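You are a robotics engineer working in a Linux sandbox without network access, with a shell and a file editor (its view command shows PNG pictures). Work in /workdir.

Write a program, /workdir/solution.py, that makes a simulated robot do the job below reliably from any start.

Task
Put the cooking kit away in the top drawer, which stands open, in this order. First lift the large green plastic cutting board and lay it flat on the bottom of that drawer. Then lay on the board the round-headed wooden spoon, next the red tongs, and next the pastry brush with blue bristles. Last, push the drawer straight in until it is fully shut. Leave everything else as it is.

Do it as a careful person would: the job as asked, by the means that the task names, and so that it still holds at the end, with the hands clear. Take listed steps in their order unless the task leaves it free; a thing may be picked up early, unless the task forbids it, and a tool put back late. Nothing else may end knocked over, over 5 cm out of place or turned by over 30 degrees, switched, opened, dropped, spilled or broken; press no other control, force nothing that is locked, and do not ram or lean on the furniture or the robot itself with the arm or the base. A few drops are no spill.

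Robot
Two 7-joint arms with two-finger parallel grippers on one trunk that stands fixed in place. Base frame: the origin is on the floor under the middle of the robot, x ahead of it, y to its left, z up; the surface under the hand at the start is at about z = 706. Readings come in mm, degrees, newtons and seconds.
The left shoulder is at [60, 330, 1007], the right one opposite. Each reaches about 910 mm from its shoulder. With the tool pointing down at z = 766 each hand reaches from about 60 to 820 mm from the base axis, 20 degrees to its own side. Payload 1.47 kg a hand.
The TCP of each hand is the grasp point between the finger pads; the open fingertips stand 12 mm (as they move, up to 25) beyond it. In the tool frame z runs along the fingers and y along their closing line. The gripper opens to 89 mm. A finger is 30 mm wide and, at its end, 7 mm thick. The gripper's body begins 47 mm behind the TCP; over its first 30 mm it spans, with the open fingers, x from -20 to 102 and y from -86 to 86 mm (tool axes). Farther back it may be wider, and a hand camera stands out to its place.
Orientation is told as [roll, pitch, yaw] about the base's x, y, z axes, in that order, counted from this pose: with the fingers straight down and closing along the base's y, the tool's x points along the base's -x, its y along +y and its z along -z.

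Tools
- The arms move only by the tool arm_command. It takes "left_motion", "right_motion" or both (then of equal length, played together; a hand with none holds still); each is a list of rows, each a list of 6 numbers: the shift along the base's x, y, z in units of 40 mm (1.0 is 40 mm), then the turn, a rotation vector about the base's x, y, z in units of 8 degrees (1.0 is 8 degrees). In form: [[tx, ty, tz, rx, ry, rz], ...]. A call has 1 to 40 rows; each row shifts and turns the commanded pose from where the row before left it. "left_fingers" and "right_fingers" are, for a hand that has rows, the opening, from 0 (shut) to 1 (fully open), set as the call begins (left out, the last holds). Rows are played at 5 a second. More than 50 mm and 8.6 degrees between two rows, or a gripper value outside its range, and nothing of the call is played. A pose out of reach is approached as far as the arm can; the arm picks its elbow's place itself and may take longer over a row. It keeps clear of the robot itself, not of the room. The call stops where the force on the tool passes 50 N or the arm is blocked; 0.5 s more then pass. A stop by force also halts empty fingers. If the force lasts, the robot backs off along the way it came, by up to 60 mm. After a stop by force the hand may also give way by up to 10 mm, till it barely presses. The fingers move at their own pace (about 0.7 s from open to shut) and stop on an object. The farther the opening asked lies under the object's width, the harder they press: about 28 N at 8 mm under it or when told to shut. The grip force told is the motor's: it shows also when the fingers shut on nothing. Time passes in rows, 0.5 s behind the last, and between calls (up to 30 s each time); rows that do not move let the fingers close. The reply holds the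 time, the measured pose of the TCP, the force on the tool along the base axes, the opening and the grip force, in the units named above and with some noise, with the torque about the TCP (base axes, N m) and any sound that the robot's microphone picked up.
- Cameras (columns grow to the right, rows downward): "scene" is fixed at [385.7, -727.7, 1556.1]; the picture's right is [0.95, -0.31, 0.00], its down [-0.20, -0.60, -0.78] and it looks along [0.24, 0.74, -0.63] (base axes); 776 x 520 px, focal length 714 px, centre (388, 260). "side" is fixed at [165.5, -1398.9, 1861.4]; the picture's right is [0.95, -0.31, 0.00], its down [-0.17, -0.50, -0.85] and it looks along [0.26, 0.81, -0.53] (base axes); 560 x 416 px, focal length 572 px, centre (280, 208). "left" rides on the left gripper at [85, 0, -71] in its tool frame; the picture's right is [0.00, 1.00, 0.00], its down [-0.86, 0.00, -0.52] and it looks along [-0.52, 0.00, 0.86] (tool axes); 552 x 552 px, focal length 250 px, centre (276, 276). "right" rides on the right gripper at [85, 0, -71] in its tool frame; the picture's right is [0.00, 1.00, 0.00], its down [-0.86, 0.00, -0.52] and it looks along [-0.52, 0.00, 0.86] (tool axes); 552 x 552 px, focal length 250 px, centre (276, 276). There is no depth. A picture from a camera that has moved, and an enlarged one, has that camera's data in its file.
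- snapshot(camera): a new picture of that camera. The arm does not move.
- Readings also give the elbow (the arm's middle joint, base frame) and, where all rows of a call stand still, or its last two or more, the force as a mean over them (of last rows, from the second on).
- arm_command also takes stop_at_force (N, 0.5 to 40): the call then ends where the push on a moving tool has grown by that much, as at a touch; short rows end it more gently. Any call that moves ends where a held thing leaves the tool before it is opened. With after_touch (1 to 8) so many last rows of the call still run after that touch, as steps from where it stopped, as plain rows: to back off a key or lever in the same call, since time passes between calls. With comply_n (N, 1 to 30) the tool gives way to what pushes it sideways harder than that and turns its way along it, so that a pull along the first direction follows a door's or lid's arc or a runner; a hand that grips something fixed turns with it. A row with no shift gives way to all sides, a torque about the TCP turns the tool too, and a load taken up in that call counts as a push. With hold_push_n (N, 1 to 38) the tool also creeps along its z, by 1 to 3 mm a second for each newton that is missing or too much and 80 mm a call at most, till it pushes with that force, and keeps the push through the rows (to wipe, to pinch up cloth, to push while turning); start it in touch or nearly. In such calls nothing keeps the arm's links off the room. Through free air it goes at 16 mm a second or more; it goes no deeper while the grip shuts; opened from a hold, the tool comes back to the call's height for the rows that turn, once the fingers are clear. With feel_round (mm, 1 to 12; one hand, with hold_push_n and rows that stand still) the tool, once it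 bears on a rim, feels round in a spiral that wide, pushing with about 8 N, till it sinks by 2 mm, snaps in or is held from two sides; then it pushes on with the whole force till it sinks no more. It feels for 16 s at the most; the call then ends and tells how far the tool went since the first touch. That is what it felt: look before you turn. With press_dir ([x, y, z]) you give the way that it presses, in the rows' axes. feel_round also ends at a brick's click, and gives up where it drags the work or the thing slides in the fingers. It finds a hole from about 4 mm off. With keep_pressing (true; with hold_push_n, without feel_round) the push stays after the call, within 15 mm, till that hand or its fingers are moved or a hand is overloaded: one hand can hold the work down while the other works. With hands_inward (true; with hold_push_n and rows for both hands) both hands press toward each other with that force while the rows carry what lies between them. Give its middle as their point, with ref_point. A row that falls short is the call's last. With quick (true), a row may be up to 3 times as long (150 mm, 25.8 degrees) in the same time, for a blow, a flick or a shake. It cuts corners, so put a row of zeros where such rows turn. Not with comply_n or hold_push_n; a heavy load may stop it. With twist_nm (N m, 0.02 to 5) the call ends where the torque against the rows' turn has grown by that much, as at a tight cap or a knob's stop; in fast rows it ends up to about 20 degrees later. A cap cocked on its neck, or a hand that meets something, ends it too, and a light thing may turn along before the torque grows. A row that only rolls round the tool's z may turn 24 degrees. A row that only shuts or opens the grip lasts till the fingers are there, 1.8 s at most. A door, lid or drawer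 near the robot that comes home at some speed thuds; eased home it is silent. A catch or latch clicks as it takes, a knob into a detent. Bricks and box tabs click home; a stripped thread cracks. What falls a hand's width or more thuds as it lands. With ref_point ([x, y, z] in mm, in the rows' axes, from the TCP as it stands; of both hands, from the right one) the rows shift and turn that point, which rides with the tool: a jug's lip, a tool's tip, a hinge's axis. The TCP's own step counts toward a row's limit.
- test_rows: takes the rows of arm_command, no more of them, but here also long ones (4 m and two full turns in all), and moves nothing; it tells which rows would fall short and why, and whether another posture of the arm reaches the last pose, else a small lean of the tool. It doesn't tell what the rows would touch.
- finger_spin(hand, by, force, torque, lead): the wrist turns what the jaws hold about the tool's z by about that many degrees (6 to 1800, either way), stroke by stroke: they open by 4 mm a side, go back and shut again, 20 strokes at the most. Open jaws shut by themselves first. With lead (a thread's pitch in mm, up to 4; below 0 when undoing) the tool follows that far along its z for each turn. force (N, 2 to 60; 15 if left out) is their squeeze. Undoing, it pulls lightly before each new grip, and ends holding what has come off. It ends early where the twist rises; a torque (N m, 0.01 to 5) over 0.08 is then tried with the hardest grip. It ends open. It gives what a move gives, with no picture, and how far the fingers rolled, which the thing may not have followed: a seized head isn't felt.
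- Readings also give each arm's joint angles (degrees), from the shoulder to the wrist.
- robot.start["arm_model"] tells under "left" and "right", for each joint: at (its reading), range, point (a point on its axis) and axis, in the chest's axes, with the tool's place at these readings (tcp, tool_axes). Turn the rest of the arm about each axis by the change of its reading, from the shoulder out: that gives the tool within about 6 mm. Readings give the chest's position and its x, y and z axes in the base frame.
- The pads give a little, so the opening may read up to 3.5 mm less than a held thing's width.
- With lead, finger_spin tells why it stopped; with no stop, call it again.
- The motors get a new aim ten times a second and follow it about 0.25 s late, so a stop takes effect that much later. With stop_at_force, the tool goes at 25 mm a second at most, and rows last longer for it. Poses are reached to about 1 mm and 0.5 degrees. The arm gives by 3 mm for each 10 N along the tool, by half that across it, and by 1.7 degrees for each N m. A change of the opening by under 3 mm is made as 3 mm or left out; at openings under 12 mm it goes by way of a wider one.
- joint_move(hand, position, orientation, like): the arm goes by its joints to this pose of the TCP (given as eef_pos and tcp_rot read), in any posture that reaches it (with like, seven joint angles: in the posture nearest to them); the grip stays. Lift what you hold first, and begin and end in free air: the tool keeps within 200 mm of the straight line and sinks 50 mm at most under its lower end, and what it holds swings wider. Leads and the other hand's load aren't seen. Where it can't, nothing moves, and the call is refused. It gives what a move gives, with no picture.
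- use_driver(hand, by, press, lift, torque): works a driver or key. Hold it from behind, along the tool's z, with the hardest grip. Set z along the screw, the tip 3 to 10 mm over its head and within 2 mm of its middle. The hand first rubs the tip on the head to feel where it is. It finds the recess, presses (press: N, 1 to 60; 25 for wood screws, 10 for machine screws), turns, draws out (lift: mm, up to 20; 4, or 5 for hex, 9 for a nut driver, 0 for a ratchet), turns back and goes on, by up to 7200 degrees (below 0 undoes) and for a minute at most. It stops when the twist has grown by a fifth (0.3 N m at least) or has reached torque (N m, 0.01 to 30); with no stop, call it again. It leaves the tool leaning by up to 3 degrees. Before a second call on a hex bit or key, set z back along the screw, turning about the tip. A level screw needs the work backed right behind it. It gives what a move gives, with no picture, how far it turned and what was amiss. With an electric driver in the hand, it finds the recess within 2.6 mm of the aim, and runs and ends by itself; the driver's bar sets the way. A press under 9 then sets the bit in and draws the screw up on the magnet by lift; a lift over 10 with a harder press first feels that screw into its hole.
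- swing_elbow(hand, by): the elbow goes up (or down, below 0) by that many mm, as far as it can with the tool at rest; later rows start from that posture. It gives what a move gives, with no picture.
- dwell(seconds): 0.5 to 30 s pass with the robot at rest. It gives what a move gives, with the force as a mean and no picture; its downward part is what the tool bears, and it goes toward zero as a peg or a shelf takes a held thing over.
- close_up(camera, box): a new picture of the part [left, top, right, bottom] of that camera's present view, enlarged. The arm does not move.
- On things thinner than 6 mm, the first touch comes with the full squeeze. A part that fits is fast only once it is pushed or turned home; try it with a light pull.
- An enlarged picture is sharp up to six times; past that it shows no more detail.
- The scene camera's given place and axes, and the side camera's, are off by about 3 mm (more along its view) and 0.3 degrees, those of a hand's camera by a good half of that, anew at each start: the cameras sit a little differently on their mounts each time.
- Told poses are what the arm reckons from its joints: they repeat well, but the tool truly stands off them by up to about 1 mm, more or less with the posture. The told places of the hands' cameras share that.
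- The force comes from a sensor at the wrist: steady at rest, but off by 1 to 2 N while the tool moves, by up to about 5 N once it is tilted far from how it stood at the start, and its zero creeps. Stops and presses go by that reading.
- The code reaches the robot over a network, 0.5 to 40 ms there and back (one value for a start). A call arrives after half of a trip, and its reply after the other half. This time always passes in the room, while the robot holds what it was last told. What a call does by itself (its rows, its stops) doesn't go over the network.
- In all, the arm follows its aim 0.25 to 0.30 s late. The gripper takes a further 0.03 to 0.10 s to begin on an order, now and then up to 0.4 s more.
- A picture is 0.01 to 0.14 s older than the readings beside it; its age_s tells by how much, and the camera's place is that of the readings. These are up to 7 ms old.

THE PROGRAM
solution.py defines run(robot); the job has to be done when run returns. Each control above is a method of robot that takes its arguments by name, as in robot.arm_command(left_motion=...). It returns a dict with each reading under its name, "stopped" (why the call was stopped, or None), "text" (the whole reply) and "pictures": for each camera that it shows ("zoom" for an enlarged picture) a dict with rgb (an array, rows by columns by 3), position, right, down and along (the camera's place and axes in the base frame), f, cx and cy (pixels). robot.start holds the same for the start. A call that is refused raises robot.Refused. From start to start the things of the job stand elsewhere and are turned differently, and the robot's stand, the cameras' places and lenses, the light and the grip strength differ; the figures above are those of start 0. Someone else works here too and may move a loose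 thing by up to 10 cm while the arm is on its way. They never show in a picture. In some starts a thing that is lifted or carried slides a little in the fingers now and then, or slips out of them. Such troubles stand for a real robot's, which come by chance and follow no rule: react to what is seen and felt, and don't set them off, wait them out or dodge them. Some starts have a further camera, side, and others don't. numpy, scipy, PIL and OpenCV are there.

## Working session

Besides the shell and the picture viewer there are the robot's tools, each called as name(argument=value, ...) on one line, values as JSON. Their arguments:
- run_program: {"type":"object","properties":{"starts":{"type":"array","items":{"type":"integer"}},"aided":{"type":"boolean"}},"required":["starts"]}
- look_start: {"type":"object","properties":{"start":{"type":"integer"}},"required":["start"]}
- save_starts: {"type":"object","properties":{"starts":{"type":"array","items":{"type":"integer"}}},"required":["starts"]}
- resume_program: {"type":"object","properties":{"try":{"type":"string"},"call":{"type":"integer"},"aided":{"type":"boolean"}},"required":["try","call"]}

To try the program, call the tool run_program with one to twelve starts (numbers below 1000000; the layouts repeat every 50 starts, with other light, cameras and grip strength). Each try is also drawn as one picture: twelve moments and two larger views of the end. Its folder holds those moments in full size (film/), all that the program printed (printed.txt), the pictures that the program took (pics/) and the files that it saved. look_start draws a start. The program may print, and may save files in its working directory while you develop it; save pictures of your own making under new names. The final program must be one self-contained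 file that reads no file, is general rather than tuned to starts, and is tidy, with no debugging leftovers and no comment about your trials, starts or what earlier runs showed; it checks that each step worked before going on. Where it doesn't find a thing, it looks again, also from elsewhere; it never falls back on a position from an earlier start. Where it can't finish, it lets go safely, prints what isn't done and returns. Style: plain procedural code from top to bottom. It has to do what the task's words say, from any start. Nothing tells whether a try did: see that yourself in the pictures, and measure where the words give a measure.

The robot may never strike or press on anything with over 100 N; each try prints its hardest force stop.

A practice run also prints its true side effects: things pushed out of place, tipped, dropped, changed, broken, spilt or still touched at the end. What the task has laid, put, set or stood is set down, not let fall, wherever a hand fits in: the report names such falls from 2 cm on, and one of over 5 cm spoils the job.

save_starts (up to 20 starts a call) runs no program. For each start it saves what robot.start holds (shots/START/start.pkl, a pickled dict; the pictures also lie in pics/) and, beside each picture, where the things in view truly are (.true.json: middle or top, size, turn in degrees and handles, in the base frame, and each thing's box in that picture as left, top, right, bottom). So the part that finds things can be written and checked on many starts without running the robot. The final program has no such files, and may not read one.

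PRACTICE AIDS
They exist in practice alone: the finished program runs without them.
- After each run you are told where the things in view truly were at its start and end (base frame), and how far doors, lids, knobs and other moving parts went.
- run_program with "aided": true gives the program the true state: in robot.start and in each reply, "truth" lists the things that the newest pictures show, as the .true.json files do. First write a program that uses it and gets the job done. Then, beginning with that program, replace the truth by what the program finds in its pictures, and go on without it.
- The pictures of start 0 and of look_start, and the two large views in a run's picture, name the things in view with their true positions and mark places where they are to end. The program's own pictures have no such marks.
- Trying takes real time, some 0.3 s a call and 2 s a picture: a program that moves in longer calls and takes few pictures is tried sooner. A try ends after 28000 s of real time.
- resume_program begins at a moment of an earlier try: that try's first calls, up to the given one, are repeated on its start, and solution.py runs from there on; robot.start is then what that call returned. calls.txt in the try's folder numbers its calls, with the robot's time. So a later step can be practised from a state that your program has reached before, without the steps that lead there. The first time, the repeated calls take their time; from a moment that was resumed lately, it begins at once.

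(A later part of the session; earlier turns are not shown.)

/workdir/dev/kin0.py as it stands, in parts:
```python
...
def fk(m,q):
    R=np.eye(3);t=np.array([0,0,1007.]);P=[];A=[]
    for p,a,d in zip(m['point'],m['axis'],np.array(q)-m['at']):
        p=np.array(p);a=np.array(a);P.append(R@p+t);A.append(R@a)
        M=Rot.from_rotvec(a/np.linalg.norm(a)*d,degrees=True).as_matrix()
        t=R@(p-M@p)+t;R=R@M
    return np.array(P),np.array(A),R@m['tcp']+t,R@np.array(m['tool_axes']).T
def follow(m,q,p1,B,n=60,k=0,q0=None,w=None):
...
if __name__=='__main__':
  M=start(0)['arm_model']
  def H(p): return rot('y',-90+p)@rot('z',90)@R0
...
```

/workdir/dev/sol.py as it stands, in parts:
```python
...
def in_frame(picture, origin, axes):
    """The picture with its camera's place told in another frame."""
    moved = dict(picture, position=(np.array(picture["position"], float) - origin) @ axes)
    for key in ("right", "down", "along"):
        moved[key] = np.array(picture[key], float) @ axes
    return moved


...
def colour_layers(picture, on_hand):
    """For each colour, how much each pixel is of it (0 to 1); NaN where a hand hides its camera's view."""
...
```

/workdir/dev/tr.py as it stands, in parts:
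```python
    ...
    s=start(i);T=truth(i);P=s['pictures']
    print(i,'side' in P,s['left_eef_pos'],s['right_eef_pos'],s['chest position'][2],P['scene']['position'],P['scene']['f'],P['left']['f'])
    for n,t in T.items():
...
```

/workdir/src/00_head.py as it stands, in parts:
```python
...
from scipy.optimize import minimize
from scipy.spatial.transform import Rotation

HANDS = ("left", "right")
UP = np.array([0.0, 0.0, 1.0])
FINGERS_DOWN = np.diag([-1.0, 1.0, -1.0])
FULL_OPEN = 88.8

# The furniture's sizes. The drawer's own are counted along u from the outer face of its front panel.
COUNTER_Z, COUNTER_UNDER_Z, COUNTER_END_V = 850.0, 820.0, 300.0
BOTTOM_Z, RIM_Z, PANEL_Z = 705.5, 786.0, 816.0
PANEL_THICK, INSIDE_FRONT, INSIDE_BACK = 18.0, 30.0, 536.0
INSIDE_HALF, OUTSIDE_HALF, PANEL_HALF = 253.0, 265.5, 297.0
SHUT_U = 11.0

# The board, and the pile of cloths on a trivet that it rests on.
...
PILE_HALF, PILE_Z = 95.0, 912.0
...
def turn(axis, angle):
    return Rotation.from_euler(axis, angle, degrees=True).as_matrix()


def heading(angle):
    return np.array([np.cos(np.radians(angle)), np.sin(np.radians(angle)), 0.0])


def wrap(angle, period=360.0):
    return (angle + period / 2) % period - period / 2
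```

View /workdir/v/a.png

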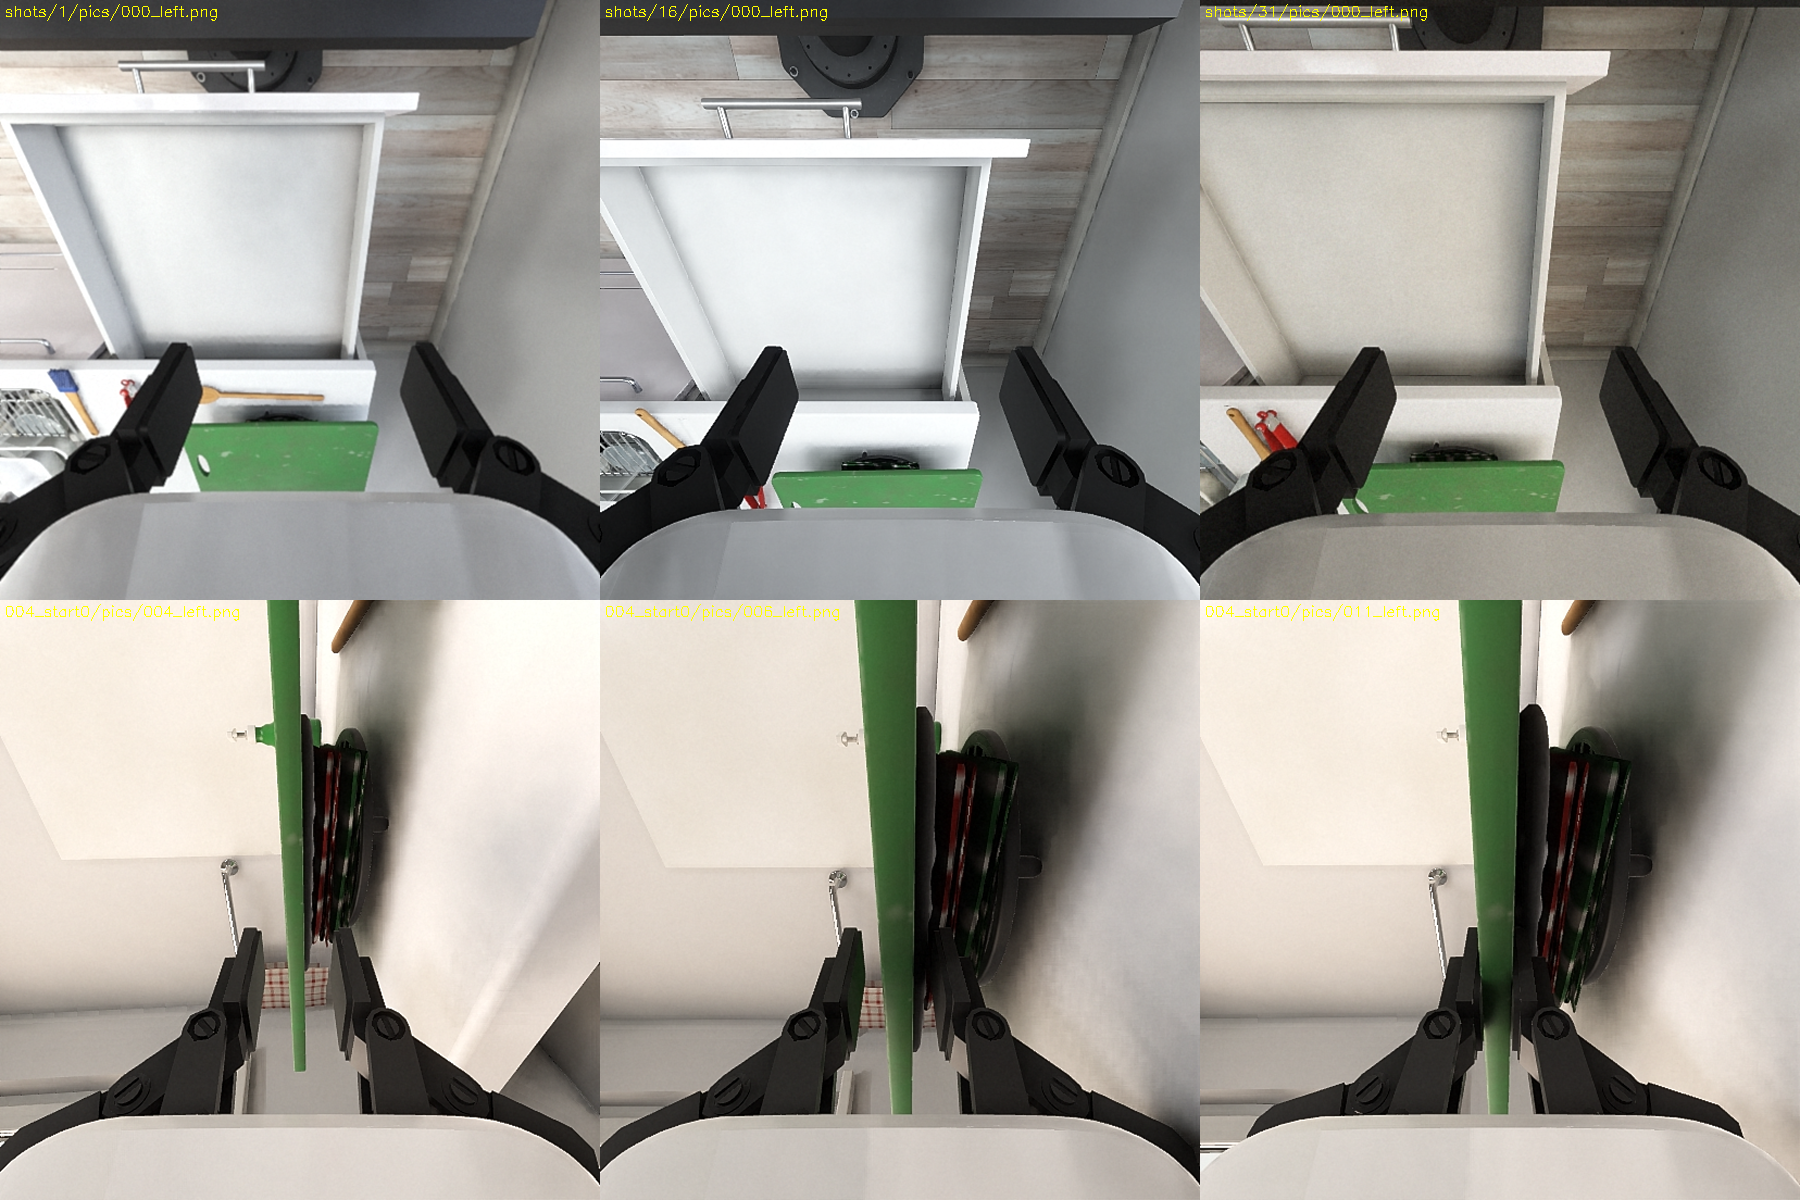

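```bash
cd /workdir; cut -c1-200 runs/007_start0/printed.txt | head -70; sed -n 1,8p runs/007_start0/calls.txt | cut -c1-250
```

```text
31.1 left [426.4, -49.0, 1006.4] [-55.3, 0.0, 90.2] F [-0.2, 0.6, -10.0] T [-0.03, 0.68, -0.08] w 11.2 27.5 [56.4, -4.2, 3.6, 129.6, -72.1, 48.2, 19.1] None
33.0 left [438.0, -49.7, 869.4] [-50.0, -0.2, 89.7] F [-0.5, -0.1, -9.8] T [0.0, 0.64, -0.06] w 11.2 27.9 [56.5, 12.0, -0.9, 129.7, -84.6, 39.2, 35.9] None
35.4 left [437.8, -47.8, 849.9] [-50.4, -0.2, 90.3] F [-0.8, 0.4, -8.9] T [0.04, 0.48, -0.09] w 10.8 28.2 [56.7, 14.7, -0.9, 129.4, -87.4, 39.7, 40.3] stopped in row 9 (left hand): the force on the to
       plastic board [504.0, -51.0, 794.0] -90.0 40 [705.0, 882.0] corner in tool [  3.   5. -43.] far 604
36.5 left [443.0, -48.8, 854.1] [-49.5, 0.1, 89.9] F [-1.0, 0.8, -4.7] T [-0.1, -0.12, -0.03] w 22.4 2.3 [55.7, 14.3, -1.2, 128.9, -86.5, 38.0, 38.2] None
       plastic board [509.0, -51.0, 792.0] -90.0 39 [705.0, 878.0] corner in tool [  2.  13. -39.] far 610
38.1 left [430.1, -47.7, 880.0] [-50.0, -0.1, 89.8] F [-0.9, 0.4, -4.3] T [0.02, -0.15, -0.06] w 54.0 1.5 [56.4, 9.5, 0.0, 131.0, -82.8, 39.9, 34.4] None
       plastic board [505.0, -51.0, 791.0] -91.0 39 [705.0, 877.0] corner in tool [  3.  28. -15.] far 606
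40.1 left [432.4, -47.9, 840.8] [-50.0, 0.0, 89.9] F [-1.2, 0.5, -4.5] T [0.04, -0.17, -0.05] w 54.0 1.7 [56.3, 15.3, -0.3, 129.9, -88.7, 39.3, 41.9] None
       plastic board [521.0, -50.0, 772.0] -90.0 28 [705.0, 838.0] corner in tool [  2.  28. -14.] far 636
42.0 left [431.6, -47.0, 799.6] [-48.1, 0.1, 90.2] F [-1.3, 0.7, -4.7] T [0.05, -0.14, -0.06] w 54.0 1.4 [55.7, 21.2, -0.4, 128.2, -92.1, 37.8, 47.0] None
       plastic board [529.0, -50.0, 751.0] -90.0 18 [705.0, 797.0] corner in tool [  3.  29. -12.] far 653
43.6 left [431.3, -48.1, 775.6] [-44.0, 0.0, 90.3] F [-1.5, 0.4, -5.4] T [0.06, -0.08, -0.05] w 54.0 1.7 [54.0, 24.4, -0.2, 126.4, -90.4, 34.1, 45.3] None
       plastic board [538.0, -50.0, 737.0] -90.0 12 [705.0, 769.0] corner in tool [ 2. 27. -3.] far 665
45.7 left [430.8, -48.0, 753.9] [-39.9, 0.1, 90.0] F [-0.3, 0.2, 0.1] T [-0.02, -0.03, -0.02] w 53.6 0.1 [52.0, 27.2, -0.1, 124.9, -89.1, 30.2, 43.4] None
       plastic board [556.0, -50.0, 711.0] -90.0 0 [705.0, 716.0] corner in tool [ 2. 35. 34.] far 686
47.7 left [430.9, -47.7, 743.9] [-39.9, 0.1, 90.0] F [-0.3, 0.4, 0.7] T [-0.06, -0.04, -0.05] w 53.6 0.0 [52.1, 28.9, -0.2, 124.2, -90.7, 30.2, 45.2] stopped in row 7 (left hand): the force on the too
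       plastic board [556.0, -50.0, 711.0] -90.0 0 [705.0, 716.0] corner in tool [ 2. 28. 26.] far 686
49.1 left [432.5, -48.0, 744.0] [-31.9, -0.1, 89.5] F [-0.1, 0.4, 0.2] T [-0.06, 0.01, -0.04] w 53.6 0.0 [46.8, 28.5, 2.0, 123.4, -78.2, 24.7, 30.0] None
       plastic board [556.0, -50.0, 711.0] -90.0 0 [705.0, 716.0] corner in tool [ 2. 26. 29.] far 686
50.4 left [432.0, -47.6, 741.1] [-24.0, -0.1, 90.1] F [0.1, 0.0, 0.1] T [0.0, 0.02, -0.01] w 53.6 0.1 [40.0, 29.1, 7.2, 122.7, -63.0, 23.2, 13.7] None
       plastic board [556.0, -50.0, 711.0] -90.0 0 [705.0, 716.0] corner in tool [ 2. 20. 30.] far 686
52.0 left [433.6, -47.6, 737.6] [-16.0, 0.0, 90.2] F [0.5, 0.2, 0.2] T [-0.03, 0.08, -0.02] w 53.6 0.1 [31.6, 30.9, 14.9, 120.7, -48.4, 25.2, -2.6] None
       plastic board [556.0, -50.0, 711.0] -90.0 0 [705.0, 716.0] corner in tool [ 2. 16. 29.] far 686
54.5 left [429.1, -47.5, 937.3] [-16.0, 0.0, 90.2] F [0.2, 0.3, 0.0] T [-0.03, 0.03, -0.01] w 53.6 0.1 [22.7, 6.7, 27.8, 118.1, -21.1, 47.5, -26.5] None
       plastic board [556.0, -50.0, 711.0] -90.0 0 [705.0, 716.0] corner in tool [  2.  67. 222.] far 686
1 2.3 s arm_command
2 4.4 s arm_command
3 7.7 s arm_command
4 10.8 s arm_command
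5 12.1 s arm_command
6 13.8 s arm_command
7 13.8 s snapshot
8 14.8 s arm_command
```

```bash
cd /workdir; cat > src/30_plan.py <<'E'


# ---------------------------------------------------------------- poses of the tool

def pose_at(position, axes):
    pose = np.eye(4)
    pose[:3, :3], pose[:3, 3] = axes, position
    return pose


def shifted(pose, by):
    return pose_at(pose[:3, 3] + by, pose[:3, :3])


def frame_of(place):
    return pose_at(place[:3], turn("z", place[3]))


def leaning(yaw, tilt, roll=0.0):
    """Tool axes with the fingers tilted from straight down toward yaw, and the camera ahead of and above them."""
    return turn("z", yaw) @ turn("x", roll) @ turn("y", -tilt) @ turn("z", 180) @ FINGERS_DOWN


def spin_between(start, end):
    return Rotation.from_matrix(end[..., :3, :3] @ np.swapaxes(start[..., :3, :3], -1, -2)).as_rotvec()


def between(start, end, share):
    pose = start + share * (end - start)
    pose[..., :3, :3] = Rotation.from_rotvec(share * spin_between(start, end)).as_matrix() @ start[..., :3, :3]
    return pose


def gap_between(start, end):
    """The distance and the angle between poses."""
    return (np.linalg.norm(end[..., :3, 3] - start[..., :3, 3], axis=-1),
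            np.degrees(np.linalg.norm(spin_between(start, end), axis=-1)))


def carried(poses, points):
    """Points of the tool's frame in the room, for each pose."""
    return points @ np.swapaxes(poses[..., :3, :3], -1, -2) + poses[..., None, :3, 3]


def tip_reach(opening):
    """How far the fingertips stand beyond the TCP."""
    return np.sqrt(55.0 ** 2 - (opening / 2 - 8.9) ** 2) - 30


# ---------------------------------------------------------------- the arms

def arm_in_room(start, hand, origin, axes):
    model = start["arm_model"][hand]
    chest_axes = np.array(start["chest axes"]) @ axes
    chest = (np.array(start["chest position"]) - origin) @ axes
    joint_axes = np.array(model["axis"]) @ chest_axes
    points = np.array(model["point"]) @ chest_axes + chest
    tool = Rotation.from_matrix((np.array(model["tool_axes"]) @ chest_axes).T).as_matrix()
    return {"at": np.array(model["at"]), "range": np.array(model["range"]), "points": points, "shoulder": points[0],
            "axes": joint_axes / np.linalg.norm(joint_axes, axis=1, keepdims=True), "ahead": chest_axes[0],
            "tool": pose_at(np.array(model["tcp"]) @ chest_axes + chest, tool)}


def arm_at(arm, angles):
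    """For each row of joint angles: a point on each joint's axis, those axes, and the tool's pose."""
    moved = np.tile(np.eye(4), (len(angles), 1, 1))
    points, axes = np.empty((2, len(angles), 7, 3))
    for joint, (point, axis) in enumerate(zip(arm["points"], arm["axes"])):
        points[:, joint] = moved[:, :3, :3] @ point + moved[:, :3, 3]
        axes[:, joint] = moved[:, :3, :3] @ axis
        step = Rotation.from_rotvec(np.outer(angles[:, joint] - arm["at"][joint], axis), degrees=True).as_matrix()
        moved[:, :3, :3] = moved[:, :3, :3] @ step
        moved[:, :3, 3] = points[:, joint] - moved[:, :3, :3] @ point
    return points, axes, moved @ arm["tool"]


def settle(arm, angles, targets, rounds):
    """Joint angles that bring the tool to the targets with the least change, as the arm's own control does."""
    for _ in range(rounds):
        points, axes, tools = arm_at(arm, angles)
        miss = np.hstack([(targets - tools)[:, :3, 3] / 400, spin_between(tools, targets)])
        rates = np.concatenate([np.cross(axes, tools[:, None, :3, 3] - points) / 400, axes], axis=2)
        step = (rates @ np.linalg.solve(np.swapaxes(rates, 1, 2) @ rates + 3e-4 * np.eye(6), miss[..., None]))[..., 0]
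        angles = angles + np.degrees(step) / np.maximum(np.abs(step).max(axis=1, keepdims=True) / 0.5, 1)
    return angles


def postures(arm, targets):
    """For each target, a few different sets of joint angles that may reach it."""
    kinds = np.array([(-swivel, 15, swivel, 95, roll, 50, 0) for swivel in (-35, 0, 35) for roll in (-75, 75)], float)
    targets = np.repeat(targets, len(kinds), axis=0)
    angles = np.resize(kinds, (len(targets), 7))
    wrists = targets[:, :3, 3] - WRIST_BEHIND * targets[:, :3, 2] - arm["shoulder"]
    angles[:, 0] += wrap(bearing(wrists) - bearing(arm["ahead"]))
    rest = np.swapaxes(arm_at(arm, angles)[2][:, :3, :3], 1, 2) @ targets[:, :3, :3]
    angles[:, 6] = np.degrees(np.arctan2(rest[:, 1, 0] - rest[:, 0, 1], rest[:, 0, 0] + rest[:, 1, 1]))
    angles = wrap(settle(arm, angles, targets, 14))
    return angles.reshape(-1, len(kinds), 7)


def hand_balls(opening):
    """Balls (x, y, z, radius) in the tool's frame that fill the gripper; the first twelve are its fingers."""
    tip = tip_reach(opening)
    finger = [(x, 3.5, tip - back, 5) for x in (-10, 10) for back in (5, 19)] + [(0, 6, tip - 36, 11), (0, 18, tip - 54, 13)]
    balls = [(x, side * (opening / 2 + y), z, r) for x, y, z, r in finger + [(0, 30, tip - 72, 13)] for side in (-1, 1)]
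    balls += [(0, side * 25, z, 30) for side in (-1, 1) for z in (-80, -120)]
    return np.array(balls + [(0, 0, -170, 46), (0, 0, -210, 46), (0, 0, -250, 50), (-35, 0, -105, 24),
                             (-35, 0, -135, 24), (90, 0, -85, 28), (55, 0, -125, 22)])


def link_balls(points):
    """Balls that fill the arm from above its shoulder to its wrist."""
    elbow, wrist = points[:, 3], points[:, 5]
    centres = [(points[:, 0] + points[:, 2]) / 2, points[:, 2], elbow, (2 * elbow + wrist) / 3, (elbow + 2 * wrist) / 3,
               wrist, points[:, 6]]
    return np.stack(centres, axis=1), np.array([62, 62, 62, 58, 52, 55, 52])


def box_clearance(points, boxes):
    """Each point's distance from the nearest of the boxes (low corner, high corner); below 0 inside one."""
    nearest = np.full(points.shape[:-1], np.inf)
    coordinates = np.ascontiguousarray(np.moveaxis(points, -1, 0))
    for low, high in boxes:
        outside = [np.maximum(a - c, c - b) for c, a, b in zip(coordinates, low, high)]
        distance = np.sqrt(sum(np.maximum(o, 0) ** 2 for o in outside)) + np.minimum(np.maximum.reduce(outside), 0)
        nearest = np.minimum(nearest, distance)
    return nearest


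def ball_clearance(points, balls):
    return (cdist(points.reshape(-1, 3), balls[:, :3]) - balls[:, 3]).min(axis=1).reshape(points.shape[:-1])


# ---------------------------------------------------------------- planning

def counter_boxes(job):
    """The counter, the walls and whatever stands on the counter, with a margin round all but its top."""
    boxes = [((-6, -2000, COUNTER_UNDER_Z - 6), (2000, COUNTER_END_V, COUNTER_Z - 1)),
             ((SHUT_U - 6, -2000, 0), (2000, -PANEL_HALF, COUNTER_UNDER_Z))] + list(KEEP_OUT)
    if "pile" in job:
        u, v = job["pile"]
        boxes.append(((u - PILE_HALF - 3, v - PILE_HALF - 3, 0 + COUNTER_Z), (u + PILE_HALF + 3, v + PILE_HALF + 3, PILE_Z)))
    return boxes


def drawer_boxes(job):
    """The open drawer, with a margin round all but its bottom."""
    u, margin = job["panel"], 6
    boxes = [((u - margin, -PANEL_HALF - margin, 0), (u + PANEL_THICK + margin, PANEL_HALF + margin, PANEL_Z + margin)),
             ((u - HANDLE_OUT, -OUTSIDE_HALF, 0), (u + INSIDE_FRONT + margin, OUTSIDE_HALF, RIM_Z + margin)),
             ((u, -OUTSIDE_HALF, 0), (u + INSIDE_BACK, OUTSIDE_HALF, BOTTOM_Z - 1))]
    for low, high in ((-OUTSIDE_HALF, -INSIDE_HALF), (INSIDE_HALF, OUTSIDE_HALF)):
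        boxes.append(((u, low - margin, 0), (u + INSIDE_BACK, high + margin, RIM_Z + margin)))
    return boxes


def body_balls(job, hand):
    """The columns that the arms stand on, and the other arm as it is now."""
    balls = [(*arm["shoulder"][:2], z, 75) for arm in job["arms"].values() for z in range(760, 1050, 70)]
    other = HANDS[hand == "left"]
    points, _, tools = arm_at(job["arms"][other], joint_angles(job, other)[None])
    centres, radii = link_balls(points)
    gripper = hand_balls(FULL_OPEN)
    return np.vstack([balls, np.column_stack([centres[0], radii + 30]),
                      np.column_stack([carried(tools[0], gripper[:, :3]), gripper[:, 3] + 30])])


def strain(job, hand, angles, targets, grippers, boxes, body):
    """What it costs to hold these postures; infinite where one misses its target, a joint's range or free space."""
    arm = job["arms"][hand]
    points, _, tools = arm_at(arm, angles)
    distance, angle = gap_between(tools, targets)
    spare = np.minimum(angles - arm["range"][:, 0], arm["range"][:, 1] - angles)
    spare[:, 3] = np.minimum(spare[:, 3], angles[:, 3] - ELBOW_STRAIGHT)
    links, link_radii = link_balls(points)
    centres = np.concatenate([links, carried(tools, grippers[..., :3])], axis=1)
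    radii = np.hstack([np.tile(link_radii, (len(angles), 1)), grippers[..., 3]])
    room = box_clearance(centres, boxes) - radii
    arm_room = np.minimum(room[:, :7].min(axis=1), (ball_clearance(centres, body) - radii)[:, 4:].min(axis=1))
    allowed = (distance < 2) & (angle < 1) & (spare.min(axis=1) > 8) & (room.min(axis=1) > 0) & (arm_room > 0)
    cost = (np.maximum(30 - spare, 0) ** 2).sum(axis=1) / 30 + np.maximum(50 - arm_room, 0) / 2
    return np.where(allowed, cost, np.inf)


def follow(job, hand, options, boxes):
    """Those of one hand's options whose course the arm can follow, each with its best posture to begin in."""
    arm, body = job["arms"][hand], body_balls(job, hand)
    courses = np.array([option["course"] for option in options])
    if "posture" in options[0]:
        begin = settle(arm, np.array([option["posture"] for option in options]), courses[:, 0], 3)[:, None]
    else:
        begin = postures(arm, courses[:, 0])
    owner = np.repeat(np.arange(len(options)), begin.shape[1])
    begin = begin.reshape(-1, 7)
    grippers = np.array([hand_balls(option["opening"]) for option in options])
    alive, angles = np.arange(len(begin)), begin
    worst = strain(job, hand, angles, courses[owner, 0], grippers[owner], boxes, body)
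    for leg in range(courses.shape[1] - 1):
        distance, angle = gap_between(courses[:, leg], courses[:, leg + 1])
        for share in np.linspace(0, 1, int(max(distance.max() / 30, angle.max() / 10)) + 2)[1:]:
            alive, angles, worst = (values[np.isfinite(worst)] for values in (alive, angles, worst))
            if not len(alive):
                return []
            targets = between(courses[owner[alive], leg], courses[owner[alive], leg + 1], share)
            before, angles = angles, settle(arm, angles, targets, 3)
            haste = np.maximum(np.abs(angles - before).max(axis=1) - 14, 0)
            worst = np.maximum(worst, haste + strain(job, hand, angles, targets, grippers[owner[alive]], boxes, body))
    worst = worst + np.abs(begin[alive, 2] - EASY_SWIVEL[hand]) / 30
    best = {owner[row]: (cost, row) for cost, row in sorted(zip(worst, alive), reverse=True) if np.isfinite(cost)}
    return [dict(options[i], posture=begin[row], total=options[i]["cost"] + cost) for i, (cost, row) in best.items()]


def within_reach(job, option):
    poses = np.array(option["course"])
    wrists = poses[:, :3, 3] - WRIST_BEHIND * poses[:, :3, 2]
    return np.linalg.norm(wrists - job["arms"][option["hand"]]["shoulder"], axis=1).max() < WRIST_REACH


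def workable(job, options, boxes, wanted=1):
    """Options that can be followed, best first. Each is a hand, a course of poses, the jaws' opening and a cost."""
    options = sorted((option for option in options if within_reach(job, option)), key=lambda option: option["cost"])
    found = []
    for first in range(0, len(options), 80):
        if len(found) >= wanted and found[wanted - 1]["total"] < options[first]["cost"] + 10:
            break
        for hand in HANDS:
            own = [option for option in options[first:first + 80] if option["hand"] == hand]
            found += follow(job, hand, own, boxes) if own else []
        found.sort(key=lambda option: option["total"])
    return found
E
cat > src/40_move.py <<'E'


# ---------------------------------------------------------------- moving and looking

class Setback(Exception):
    """A step went otherwise than planned and has to be begun again."""


def set_room(job, origin, yaw):
    job["origin"], job["axes"] = origin, turn("z", yaw)
    job["arms"] = {hand: arm_in_room(job["robot"].start, hand, origin, job["axes"]) for hand in HANDS}


def joint_angles(job, hand):
    return np.array(job["reading"][f"{hand}_joint angles"], float)


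def jaw_width(job, hand):
    return job["reading"][f"{hand}_gripper_width"]


def tool_pose(job, hand):
    position = np.array(job["reading"][f"{hand}_eef_pos"]) - job["origin"]
    axes = turn("xyz", job["reading"][f"{hand}_tcp_rot"]) @ FINGERS_DOWN
    return pose_at(position @ job["axes"], job["axes"].T @ axes)


def move(job, hand, poses, opening=None, pace=40.0, touch=None):
    """Goes straight from pose to pose, pace mm a row. Tells whether a push of touch newtons ended it."""
    rows = []
    for start, end in zip([tool_pose(job, hand)] + poses, poses):
        distance, angle = gap_between(start, end)
        count = int(max(distance / pace, angle / np.clip(pace / 5, 2, 7))) + 1
        shift, spin = job["axes"] @ (end - start)[:3, 3], job["axes"] @ np.degrees(spin_between(start, end))
        rows += [[*(shift / count / 40).tolist(), *(spin / count / 8).tolist()]] * count
    extras = {} if opening is None else {f"{hand}_fingers": min(opening / FULL_OPEN, 1.0)}
    if touch:
        extras["stop_at_force"] = touch
    for first in range(0, len(rows), 40):
        job["reading"] = job["robot"].arm_command(**{f"{hand}_motion": rows[first:first + 40]}, **extras)
        stopped = job["reading"]["stopped"]
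        if stopped and touch and "as was asked" in stopped:
            return True
        if stopped:
            raise Setback(stopped)
    distance, angle = gap_between(tool_pose(job, hand), poses[-1])
    if distance > 12 or angle > 6:
        raise Setback(f"the {hand} hand fell short of its aim")
    return False


def set_jaws(job, hand, opening):
    """Opens or shuts the jaws with the arm at rest, and tells their width."""
    job["reading"] = job["robot"].arm_command(**{f"{hand}_motion": [[0.0] * 6] * 4,
                                                 f"{hand}_fingers": min(opening / FULL_OPEN, 1.0)})
    return jaw_width(job, hand)


def aloft(job, hand, pose):
    """The pose raised clear of everything in the room, and drawn in toward the shoulder where it is far out."""
    out = (pose[:3, 3] - job["arms"][hand]["shoulder"]) * [1, 1, 0]
    inward = np.clip(np.linalg.norm(out) - 560, 0, 130) * out / np.linalg.norm(out)
    return shifted(pose, max(CLEAR_Z - pose[2, 3], 0) * UP - inward)


def rise(job, hand):
    pose = tool_pose(job, hand)
    if pose[2, 3] < CLEAR_Z - 10:
        high = aloft(job, hand, pose)
        clear = shifted(pose, max(COUNTER_Z + 90 - pose[2, 3], 30) * UP + 0.1 * (high - pose)[:3, 3] * [1, 1, 0])
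        move(job, hand, [clear, high])


def travel(job, plan):
    """Brings the plan's hand, through free air, to the first pose of its course in the planned posture."""
    hand, pose = plan["hand"], plan["course"][0]
    rise(job, hand)
    angles = Rotation.from_matrix(job["axes"] @ pose[:3, :3] @ FINGERS_DOWN).as_euler("xyz", degrees=True)
    job["reading"] = job["robot"].joint_move(hand=hand, position=(job["axes"] @ pose[:3, 3] + job["origin"]).tolist(),
                                             orientation=angles.tolist(), like=plan["posture"].tolist())
    if job["reading"]["stopped"]:
        raise Setback(job["reading"]["stopped"])


def park(job, hand):
    """Holds the hand high up before its own shoulder, with its camera over the room ahead."""
    arm, side = job["arms"][hand], 1 if hand == "left" else -1
    yaw = bearing(arm["ahead"])
    pose = pose_at(arm["shoulder"] + turn("z", yaw) @ [270, side * 60, 230], leaning(yaw - side * 10, 35))
    if gap_between(tool_pose(job, hand), pose)[0] > 20:
        start = settle(arm, np.array([[side * 25.0, -40, side * -10.0, 105, 0, 75, 0]]), pose[None], 14)[0]
        travel(job, {"hand": hand, "course": [pose], "posture": start})
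    if jaw_width(job, hand) < FULL_OPEN - 5:
        set_jaws(job, hand, FULL_OPEN)


def take_turn(job, plan):
    """Clears the other hand away and brings the plan's hand to the first pose of its course."""
    park(job, HANDS[plan["hand"] == "left"])
    travel(job, plan)


def prepared(job, camera, picture):
    return dict(in_frame(picture, job["origin"], job["axes"]), layers=colour_layers(picture, camera in HANDS))


def look(job, cameras):
    return [prepared(job, camera, job["robot"].snapshot(camera=camera)["pictures"][camera]) for camera in cameras]


def surroundings(job):
    return counter_boxes(job) + drawer_boxes(job)


def look_at(job, target):
    """Takes a hand's camera over a point of the room, and gives its picture and the scene camera's."""
    options = []
    for hand, tilt, aside, back in itertools.product(HANDS, (15, 30, 45, 60), (0, -25, 25), (0, 100)):
        out = target - job["arms"][hand]["shoulder"]
        axes = leaning(bearing(out) + aside, tilt)
        along = axes @ CAMERA_ALONG
        camera = target - along * (CLEAR_Z + 105 - target[2]) / -along[2] - back * heading(bearing(out))
        options.append({"hand": hand, "course": [pose_at(camera - axes @ CAMERA_AT, axes)], "opening": FULL_OPEN,
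                        "cost": abs(tilt - 35) / 2 + abs(aside) / 5 + back / 8 + np.linalg.norm(out) / 50})
    plans = workable(job, options, surroundings(job))
    if not plans:
        return look(job, job["fixed cameras"])
    take_turn(job, plans[0])
    if jaw_width(job, plans[0]["hand"]) < FULL_OPEN - 5:
        set_jaws(job, plans[0]["hand"], FULL_OPEN)
    return look(job, [plans[0]["hand"], "scene"])
E
python3 - <<'E'
s=open('/workdir/src/00_head.py').read()
s=s.replace("from scipy.spatial.transform","from scipy.spatial.distance import cdist\nfrom scipy.spatial.transform")
s=s.replace('''FULL_OPEN = 88.8
''','''FULL_OPEN = 88.8
CAMERA_AT, CAMERA_ALONG = np.array([85.0, 0.0, -71.0]), np.array([-0.52, 0.0, 0.86])
WRIST_BEHIND, WRIST_REACH, ELBOW_STRAIGHT = 247.0, 725.0, 26.0
EASY_SWIVEL = {"left": 0.0, "right": 0.0}
CLEAR_Z = 1060.0
''')
s=s.replace('''SHUT_U = 11.0
''','''HANDLE_OUT, SHUT_U = 50.0, 11.0

# Boxes (low corner, high corner) that the arms keep out of: the sink's rack, dishes and tap, the cups,
# the soap and the two walls.
KEEP_OUT = (((35, -2000, 0), (2000, -352, 870)), ((60, -2000, 0), (2000, -375, 958)),
            ((240, -2000, 0), (2000, -510, 1310)), ((220, -400, 0), (412, -270, 975)),
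            ((455, -48, 0), (2000, 48, 1030)), ((580, -2000, 0), (2000, 2000, 2000)),
            ((-2000, 815, 0), (2000, 2000, 2000)))
''')
s=s.replace('''def wrap(''','''def bearing(vectors):
    return np.degrees(np.arctan2(vectors[..., 1], vectors[..., 0]))


def wrap(''')
open('/workdir/src/00_head.py','w').write(s)
E
```

```text
(no output)
```

```bash
cd /workdir; cut -c1-175 runs/006_start0/printed.txt | head -42
```

```text
2.3 right [298.7, -479.8, 1150.4] [0.3, 0.0, 0.0] F [-0.2, 0.1, 0.2] T [0.0, -0.03, 0.0] w 88.8 0.0 [54.9, -61.4, -36.4, 113.5, -35.6, 117.1, -162.7] None
4.4 left [559.0, 59.9, 1000.1] [0.0, -45.1, 0.0] F [-0.2, 0.5, 0.2] T [-0.06, 0.0, -0.06] w 88.8 0.0 [51.9, -1.2, -20.0, 126.6, -59.5, 26.1, -99.8] None
7.7 left [679.6, 59.9, 921.8] [-83.7, 0.1, 89.9] F [-0.4, 1.1, -0.9] T [-0.04, -0.16, -0.17] w 30.8 0.0 [42.3, 27.9, -11.3, 114.7, -137.7, 50.2, 69.8] None
10.8 left [742.0, 60.0, 917.2] [-84.1, 0.0, 89.9] F [-0.8, 1.6, -0.6] T [-0.04, -0.11, -0.22] w 30.8 0.1 [37.7, 36.9, -11.3, 100.8, -139.4, 44.8, 69.4] None
12.1 left [742.8, 61.5, 920.5] [-87.1, 0.7, 90.2] F [-0.4, 2.6, -1.5] T [-0.57, -0.69, -0.04] w 12.0 27.6 [38.2, 37.5, -11.4, 101.5, -140.4, 48.8, 71.6] None
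13.8 left [702.7, 59.4, 925.0] [-86.4, 0.3, 90.4] F [1.8, 2.2, -2.0] T [-0.57, -0.94, -0.03] w 11.6 27.5 [40.7, 31.5, -10.7, 110.3, -138.7, 51.8, 70.6] None
       plastic board [830.0, 58.0, 920.0] -90.0 2 [909.0, 931.0]
14.8 left [701.5, 59.3, 918.1] [-86.2, -0.1, 89.9] F [1.4, 1.7, -1.2] T [-0.71, -1.02, -0.1] w 12.8 27.7 [40.7, 32.0, -10.7, 110.6, -139.5, 52.1, 71.1] None
15.9 left [700.8, 60.2, 916.4] [-84.4, -1.2, 89.3] F [-0.4, 1.5, -0.9] T [-0.04, -0.16, -0.21] w 29.1 0.0 [42.0, 31.6, -12.7, 110.4, -139.4, 48.9, 70.3] None
18.1 left [742.7, 60.3, 914.8] [-85.8, 0.2, 90.4] F [-0.7, 2.2, -1.0] T [-0.05, -0.16, -0.31] w 29.1 0.1 [38.9, 38.0, -12.3, 100.9, -139.3, 47.2, 70.8] None
       plastic board [829.0, 58.0, 916.0] -90.0 1 [907.0, 925.0]
19.4 left [742.1, 60.5, 917.0] [-89.4, 0.6, 90.4] F [1.9, 2.6, -1.2] T [-0.42, -0.81, 0.05] w 11.2 27.4 [39.7, 38.9, -12.5, 101.8, -140.7, 52.1, 73.3] None
21.8 left [741.9, 59.8, 956.7] [-88.7, -0.6, 89.2] F [-0.7, 1.9, -10.8] T [0.0, 0.66, -0.27] w 11.2 27.5 [39.2, 33.7, -12.8, 102.5, -141.4, 47.4, 69.7] None
22.8 left [741.7, 59.6, 956.4] [-88.6, -0.6, 89.2] F [-0.4, 1.8, -11.1] T [0.01, 0.67, -0.26] w 11.2 27.8 [39.3, 33.7, -12.8, 102.5, -141.3, 47.4, 69.6] None
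       plastic board [828.0, 55.0, 953.0] -91.0 2 [940.0, 965.0]
25.3 left [643.5, 29.9, 964.4] [-82.3, -0.2, 90.2] F [-0.5, 1.3, -10.6] T [-0.02, 0.73, -0.19] w 11.2 27.6 [45.6, 20.1, -9.4, 118.0, -128.9, 49.1, 60.4] None
28.0 left [535.3, -19.6, 999.0] [-69.9, 0.2, 89.8] F [0.0, 1.0, -10.1] T [-0.04, 0.73, -0.15] w 11.2 28.3 [51.1, 5.3, -3.1, 125.7, -102.4, 45.2, 38.6] None
29.0 left [535.8, -19.7, 998.5] [-69.9, 0.2, 89.8] F [-0.5, 0.9, -10.6] T [-0.03, 0.67, -0.12] w 11.2 28.1 [51.0, 5.4, -3.1, 125.6, -102.5, 45.2, 38.6] None
       plastic board [617.0, -23.0, 967.0] -91.0 21 [915.0, 1020.0]
30.6 left [451.1, -48.3, 1006.0] [-55.1, -0.3, 90.4] F [0.2, 1.7, -10.2] T [-0.04, 0.71, -0.07] w 11.2 27.7 [54.8, -1.7, 2.0, 127.1, -72.9, 46.2, 17.6] None
32.5 left [468.1, -50.2, 881.0] [-48.0, 0.0, 89.9] F [0.0, -0.2, -10.0] T [-0.03, 0.59, -0.05] w 11.2 27.7 [53.9, 13.0, -2.6, 126.0, -80.7, 35.5, 28.9] None
33.5 left [468.3, -49.6, 880.6] [-48.1, 0.1, 89.9] F [-0.1, 0.8, -10.0] T [-0.04, 0.61, -0.08] w 11.2 28.4 [54.1, 12.9, -2.8, 126.1, -81.1, 35.4, 29.3] None
       plastic board [532.0, -53.0, 822.0] -90.0 43 [728.0, 915.0]
36.3 left [467.6, -49.8, 854.7] [-48.7, -0.2, 90.1] F [-1.1, 0.9, -7.8] T [-0.12, 0.18, -0.12] w 10.8 28.4 [54.4, 16.5, -2.9, 125.6, -85.5, 35.7, 34.9] stopped in row 11 (left
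37.3 left [467.9, -49.9, 855.0] [-48.5, -0.1, 90.1] F [-0.6, -0.4, -7.2] T [0.38, 0.19, -0.01] w 10.8 28.0 [54.3, 16.5, -2.8, 125.5, -85.2, 35.6, 34.7] None
       plastic board [532.0, -53.0, 797.0] -90.0 42 [705.0, 888.0]
38.5 left [468.7, -50.1, 853.7] [-47.3, 0.1, 90.1] F [-2.0, 0.4, -4.5] T [0.0, -0.09, -0.09] w 18.4 1.5 [53.7, 16.6, -2.8, 125.3, -83.9, 34.4, 33.3] None
39.5 left [469.0, -50.1, 853.7] [-47.4, 0.1, 90.1] F [-1.2, 0.5, -4.7] T [0.03, -0.12, -0.06] w 18.4 2.2 [53.7, 16.6, -2.8, 125.2, -84.0, 34.4, 33.3] None
       plastic board [535.0, -53.0, 793.0] -90.0 40 [705.0, 881.0]
41.6 left [433.6, -50.2, 885.3] [-47.6, 0.1, 89.6] F [-0.9, -0.2, -4.4] T [0.02, -0.06, 0.0] w 18.4 1.9 [55.6, 9.1, -0.4, 130.0, -78.9, 37.9, 29.9] None
42.6 left [434.0, -49.9, 885.4] [-47.6, 0.0, 89.7] F [-0.8, -0.1, -4.2] T [0.03, -0.03, -0.03] w 18.4 1.1 [55.5, 9.2, -0.4, 130.0, -78.8, 37.9, 29.7] None
       plastic board [532.0, -53.0, 795.0] -90.0 41 [705.0, 884.0]
44.1 left [424.6, -49.6, 862.7] [-45.3, 0.1, 90.0] F [-1.2, -0.4, -3.9] T [0.04, 0.02, -0.03] w 23.2 1.9 [55.4, 11.2, 0.0, 130.4, -78.4, 36.5, 31.2] None
       plastic board [532.0, -52.0, 782.0] -90.0 34 [705.0, 859.0]
45.7 left [406.4, -48.9, 829.6] [-45.2, 0.0, 90.0] F [-1.3, 0.4, -4.1] T [0.04, 0.03, -0.04] w 28.8 1.9 [56.7, 14.4, 0.7, 131.6, -82.9, 37.2, 38.7] None
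       plastic board [526.0, -52.0, 763.0] -90.0 24 [705.0, 820.0]
47.5 left [392.5, -48.7, 790.8] [-44.6, -0.2, 89.9] F [-1.3, 0.2, -4.0] T [-0.06, -0.01, -0.03] w 36.4 1.9 [57.7, 19.4, 1.2, 131.4, -87.3, 37.4, 45.8] None
       plastic board [522.0, -52.0, 739.0] -90.0 13 [705.0, 773.0]
49.8 left [386.8, -49.0, 758.0] [-45.2, 0.1, 90.0] F [-0.3, 0.3, 0.0] T [-0.03, -0.03, -0.03] w 44.4 0.0 [58.6, 24.6, 1.2, 130.2, -92.4, 38.2, 53.1] None
       plastic board [520.0, -51.0, 711.0] -91.0 0 [705.0, 716.0]
50.7 left [386.7, -49.1, 742.8] [-44.8, 0.1, 89.9] F [0.0, 0.7, 2.0] T [-0.06, 0.3, -0.1] w 44.4 0.0 [58.5, 27.1, 1.1, 129.2, -94.3, 37.8, 55.3] None
       plastic board [520.0, -51.0, 711.0] -91.0 0 [705.0, 716.0]
```

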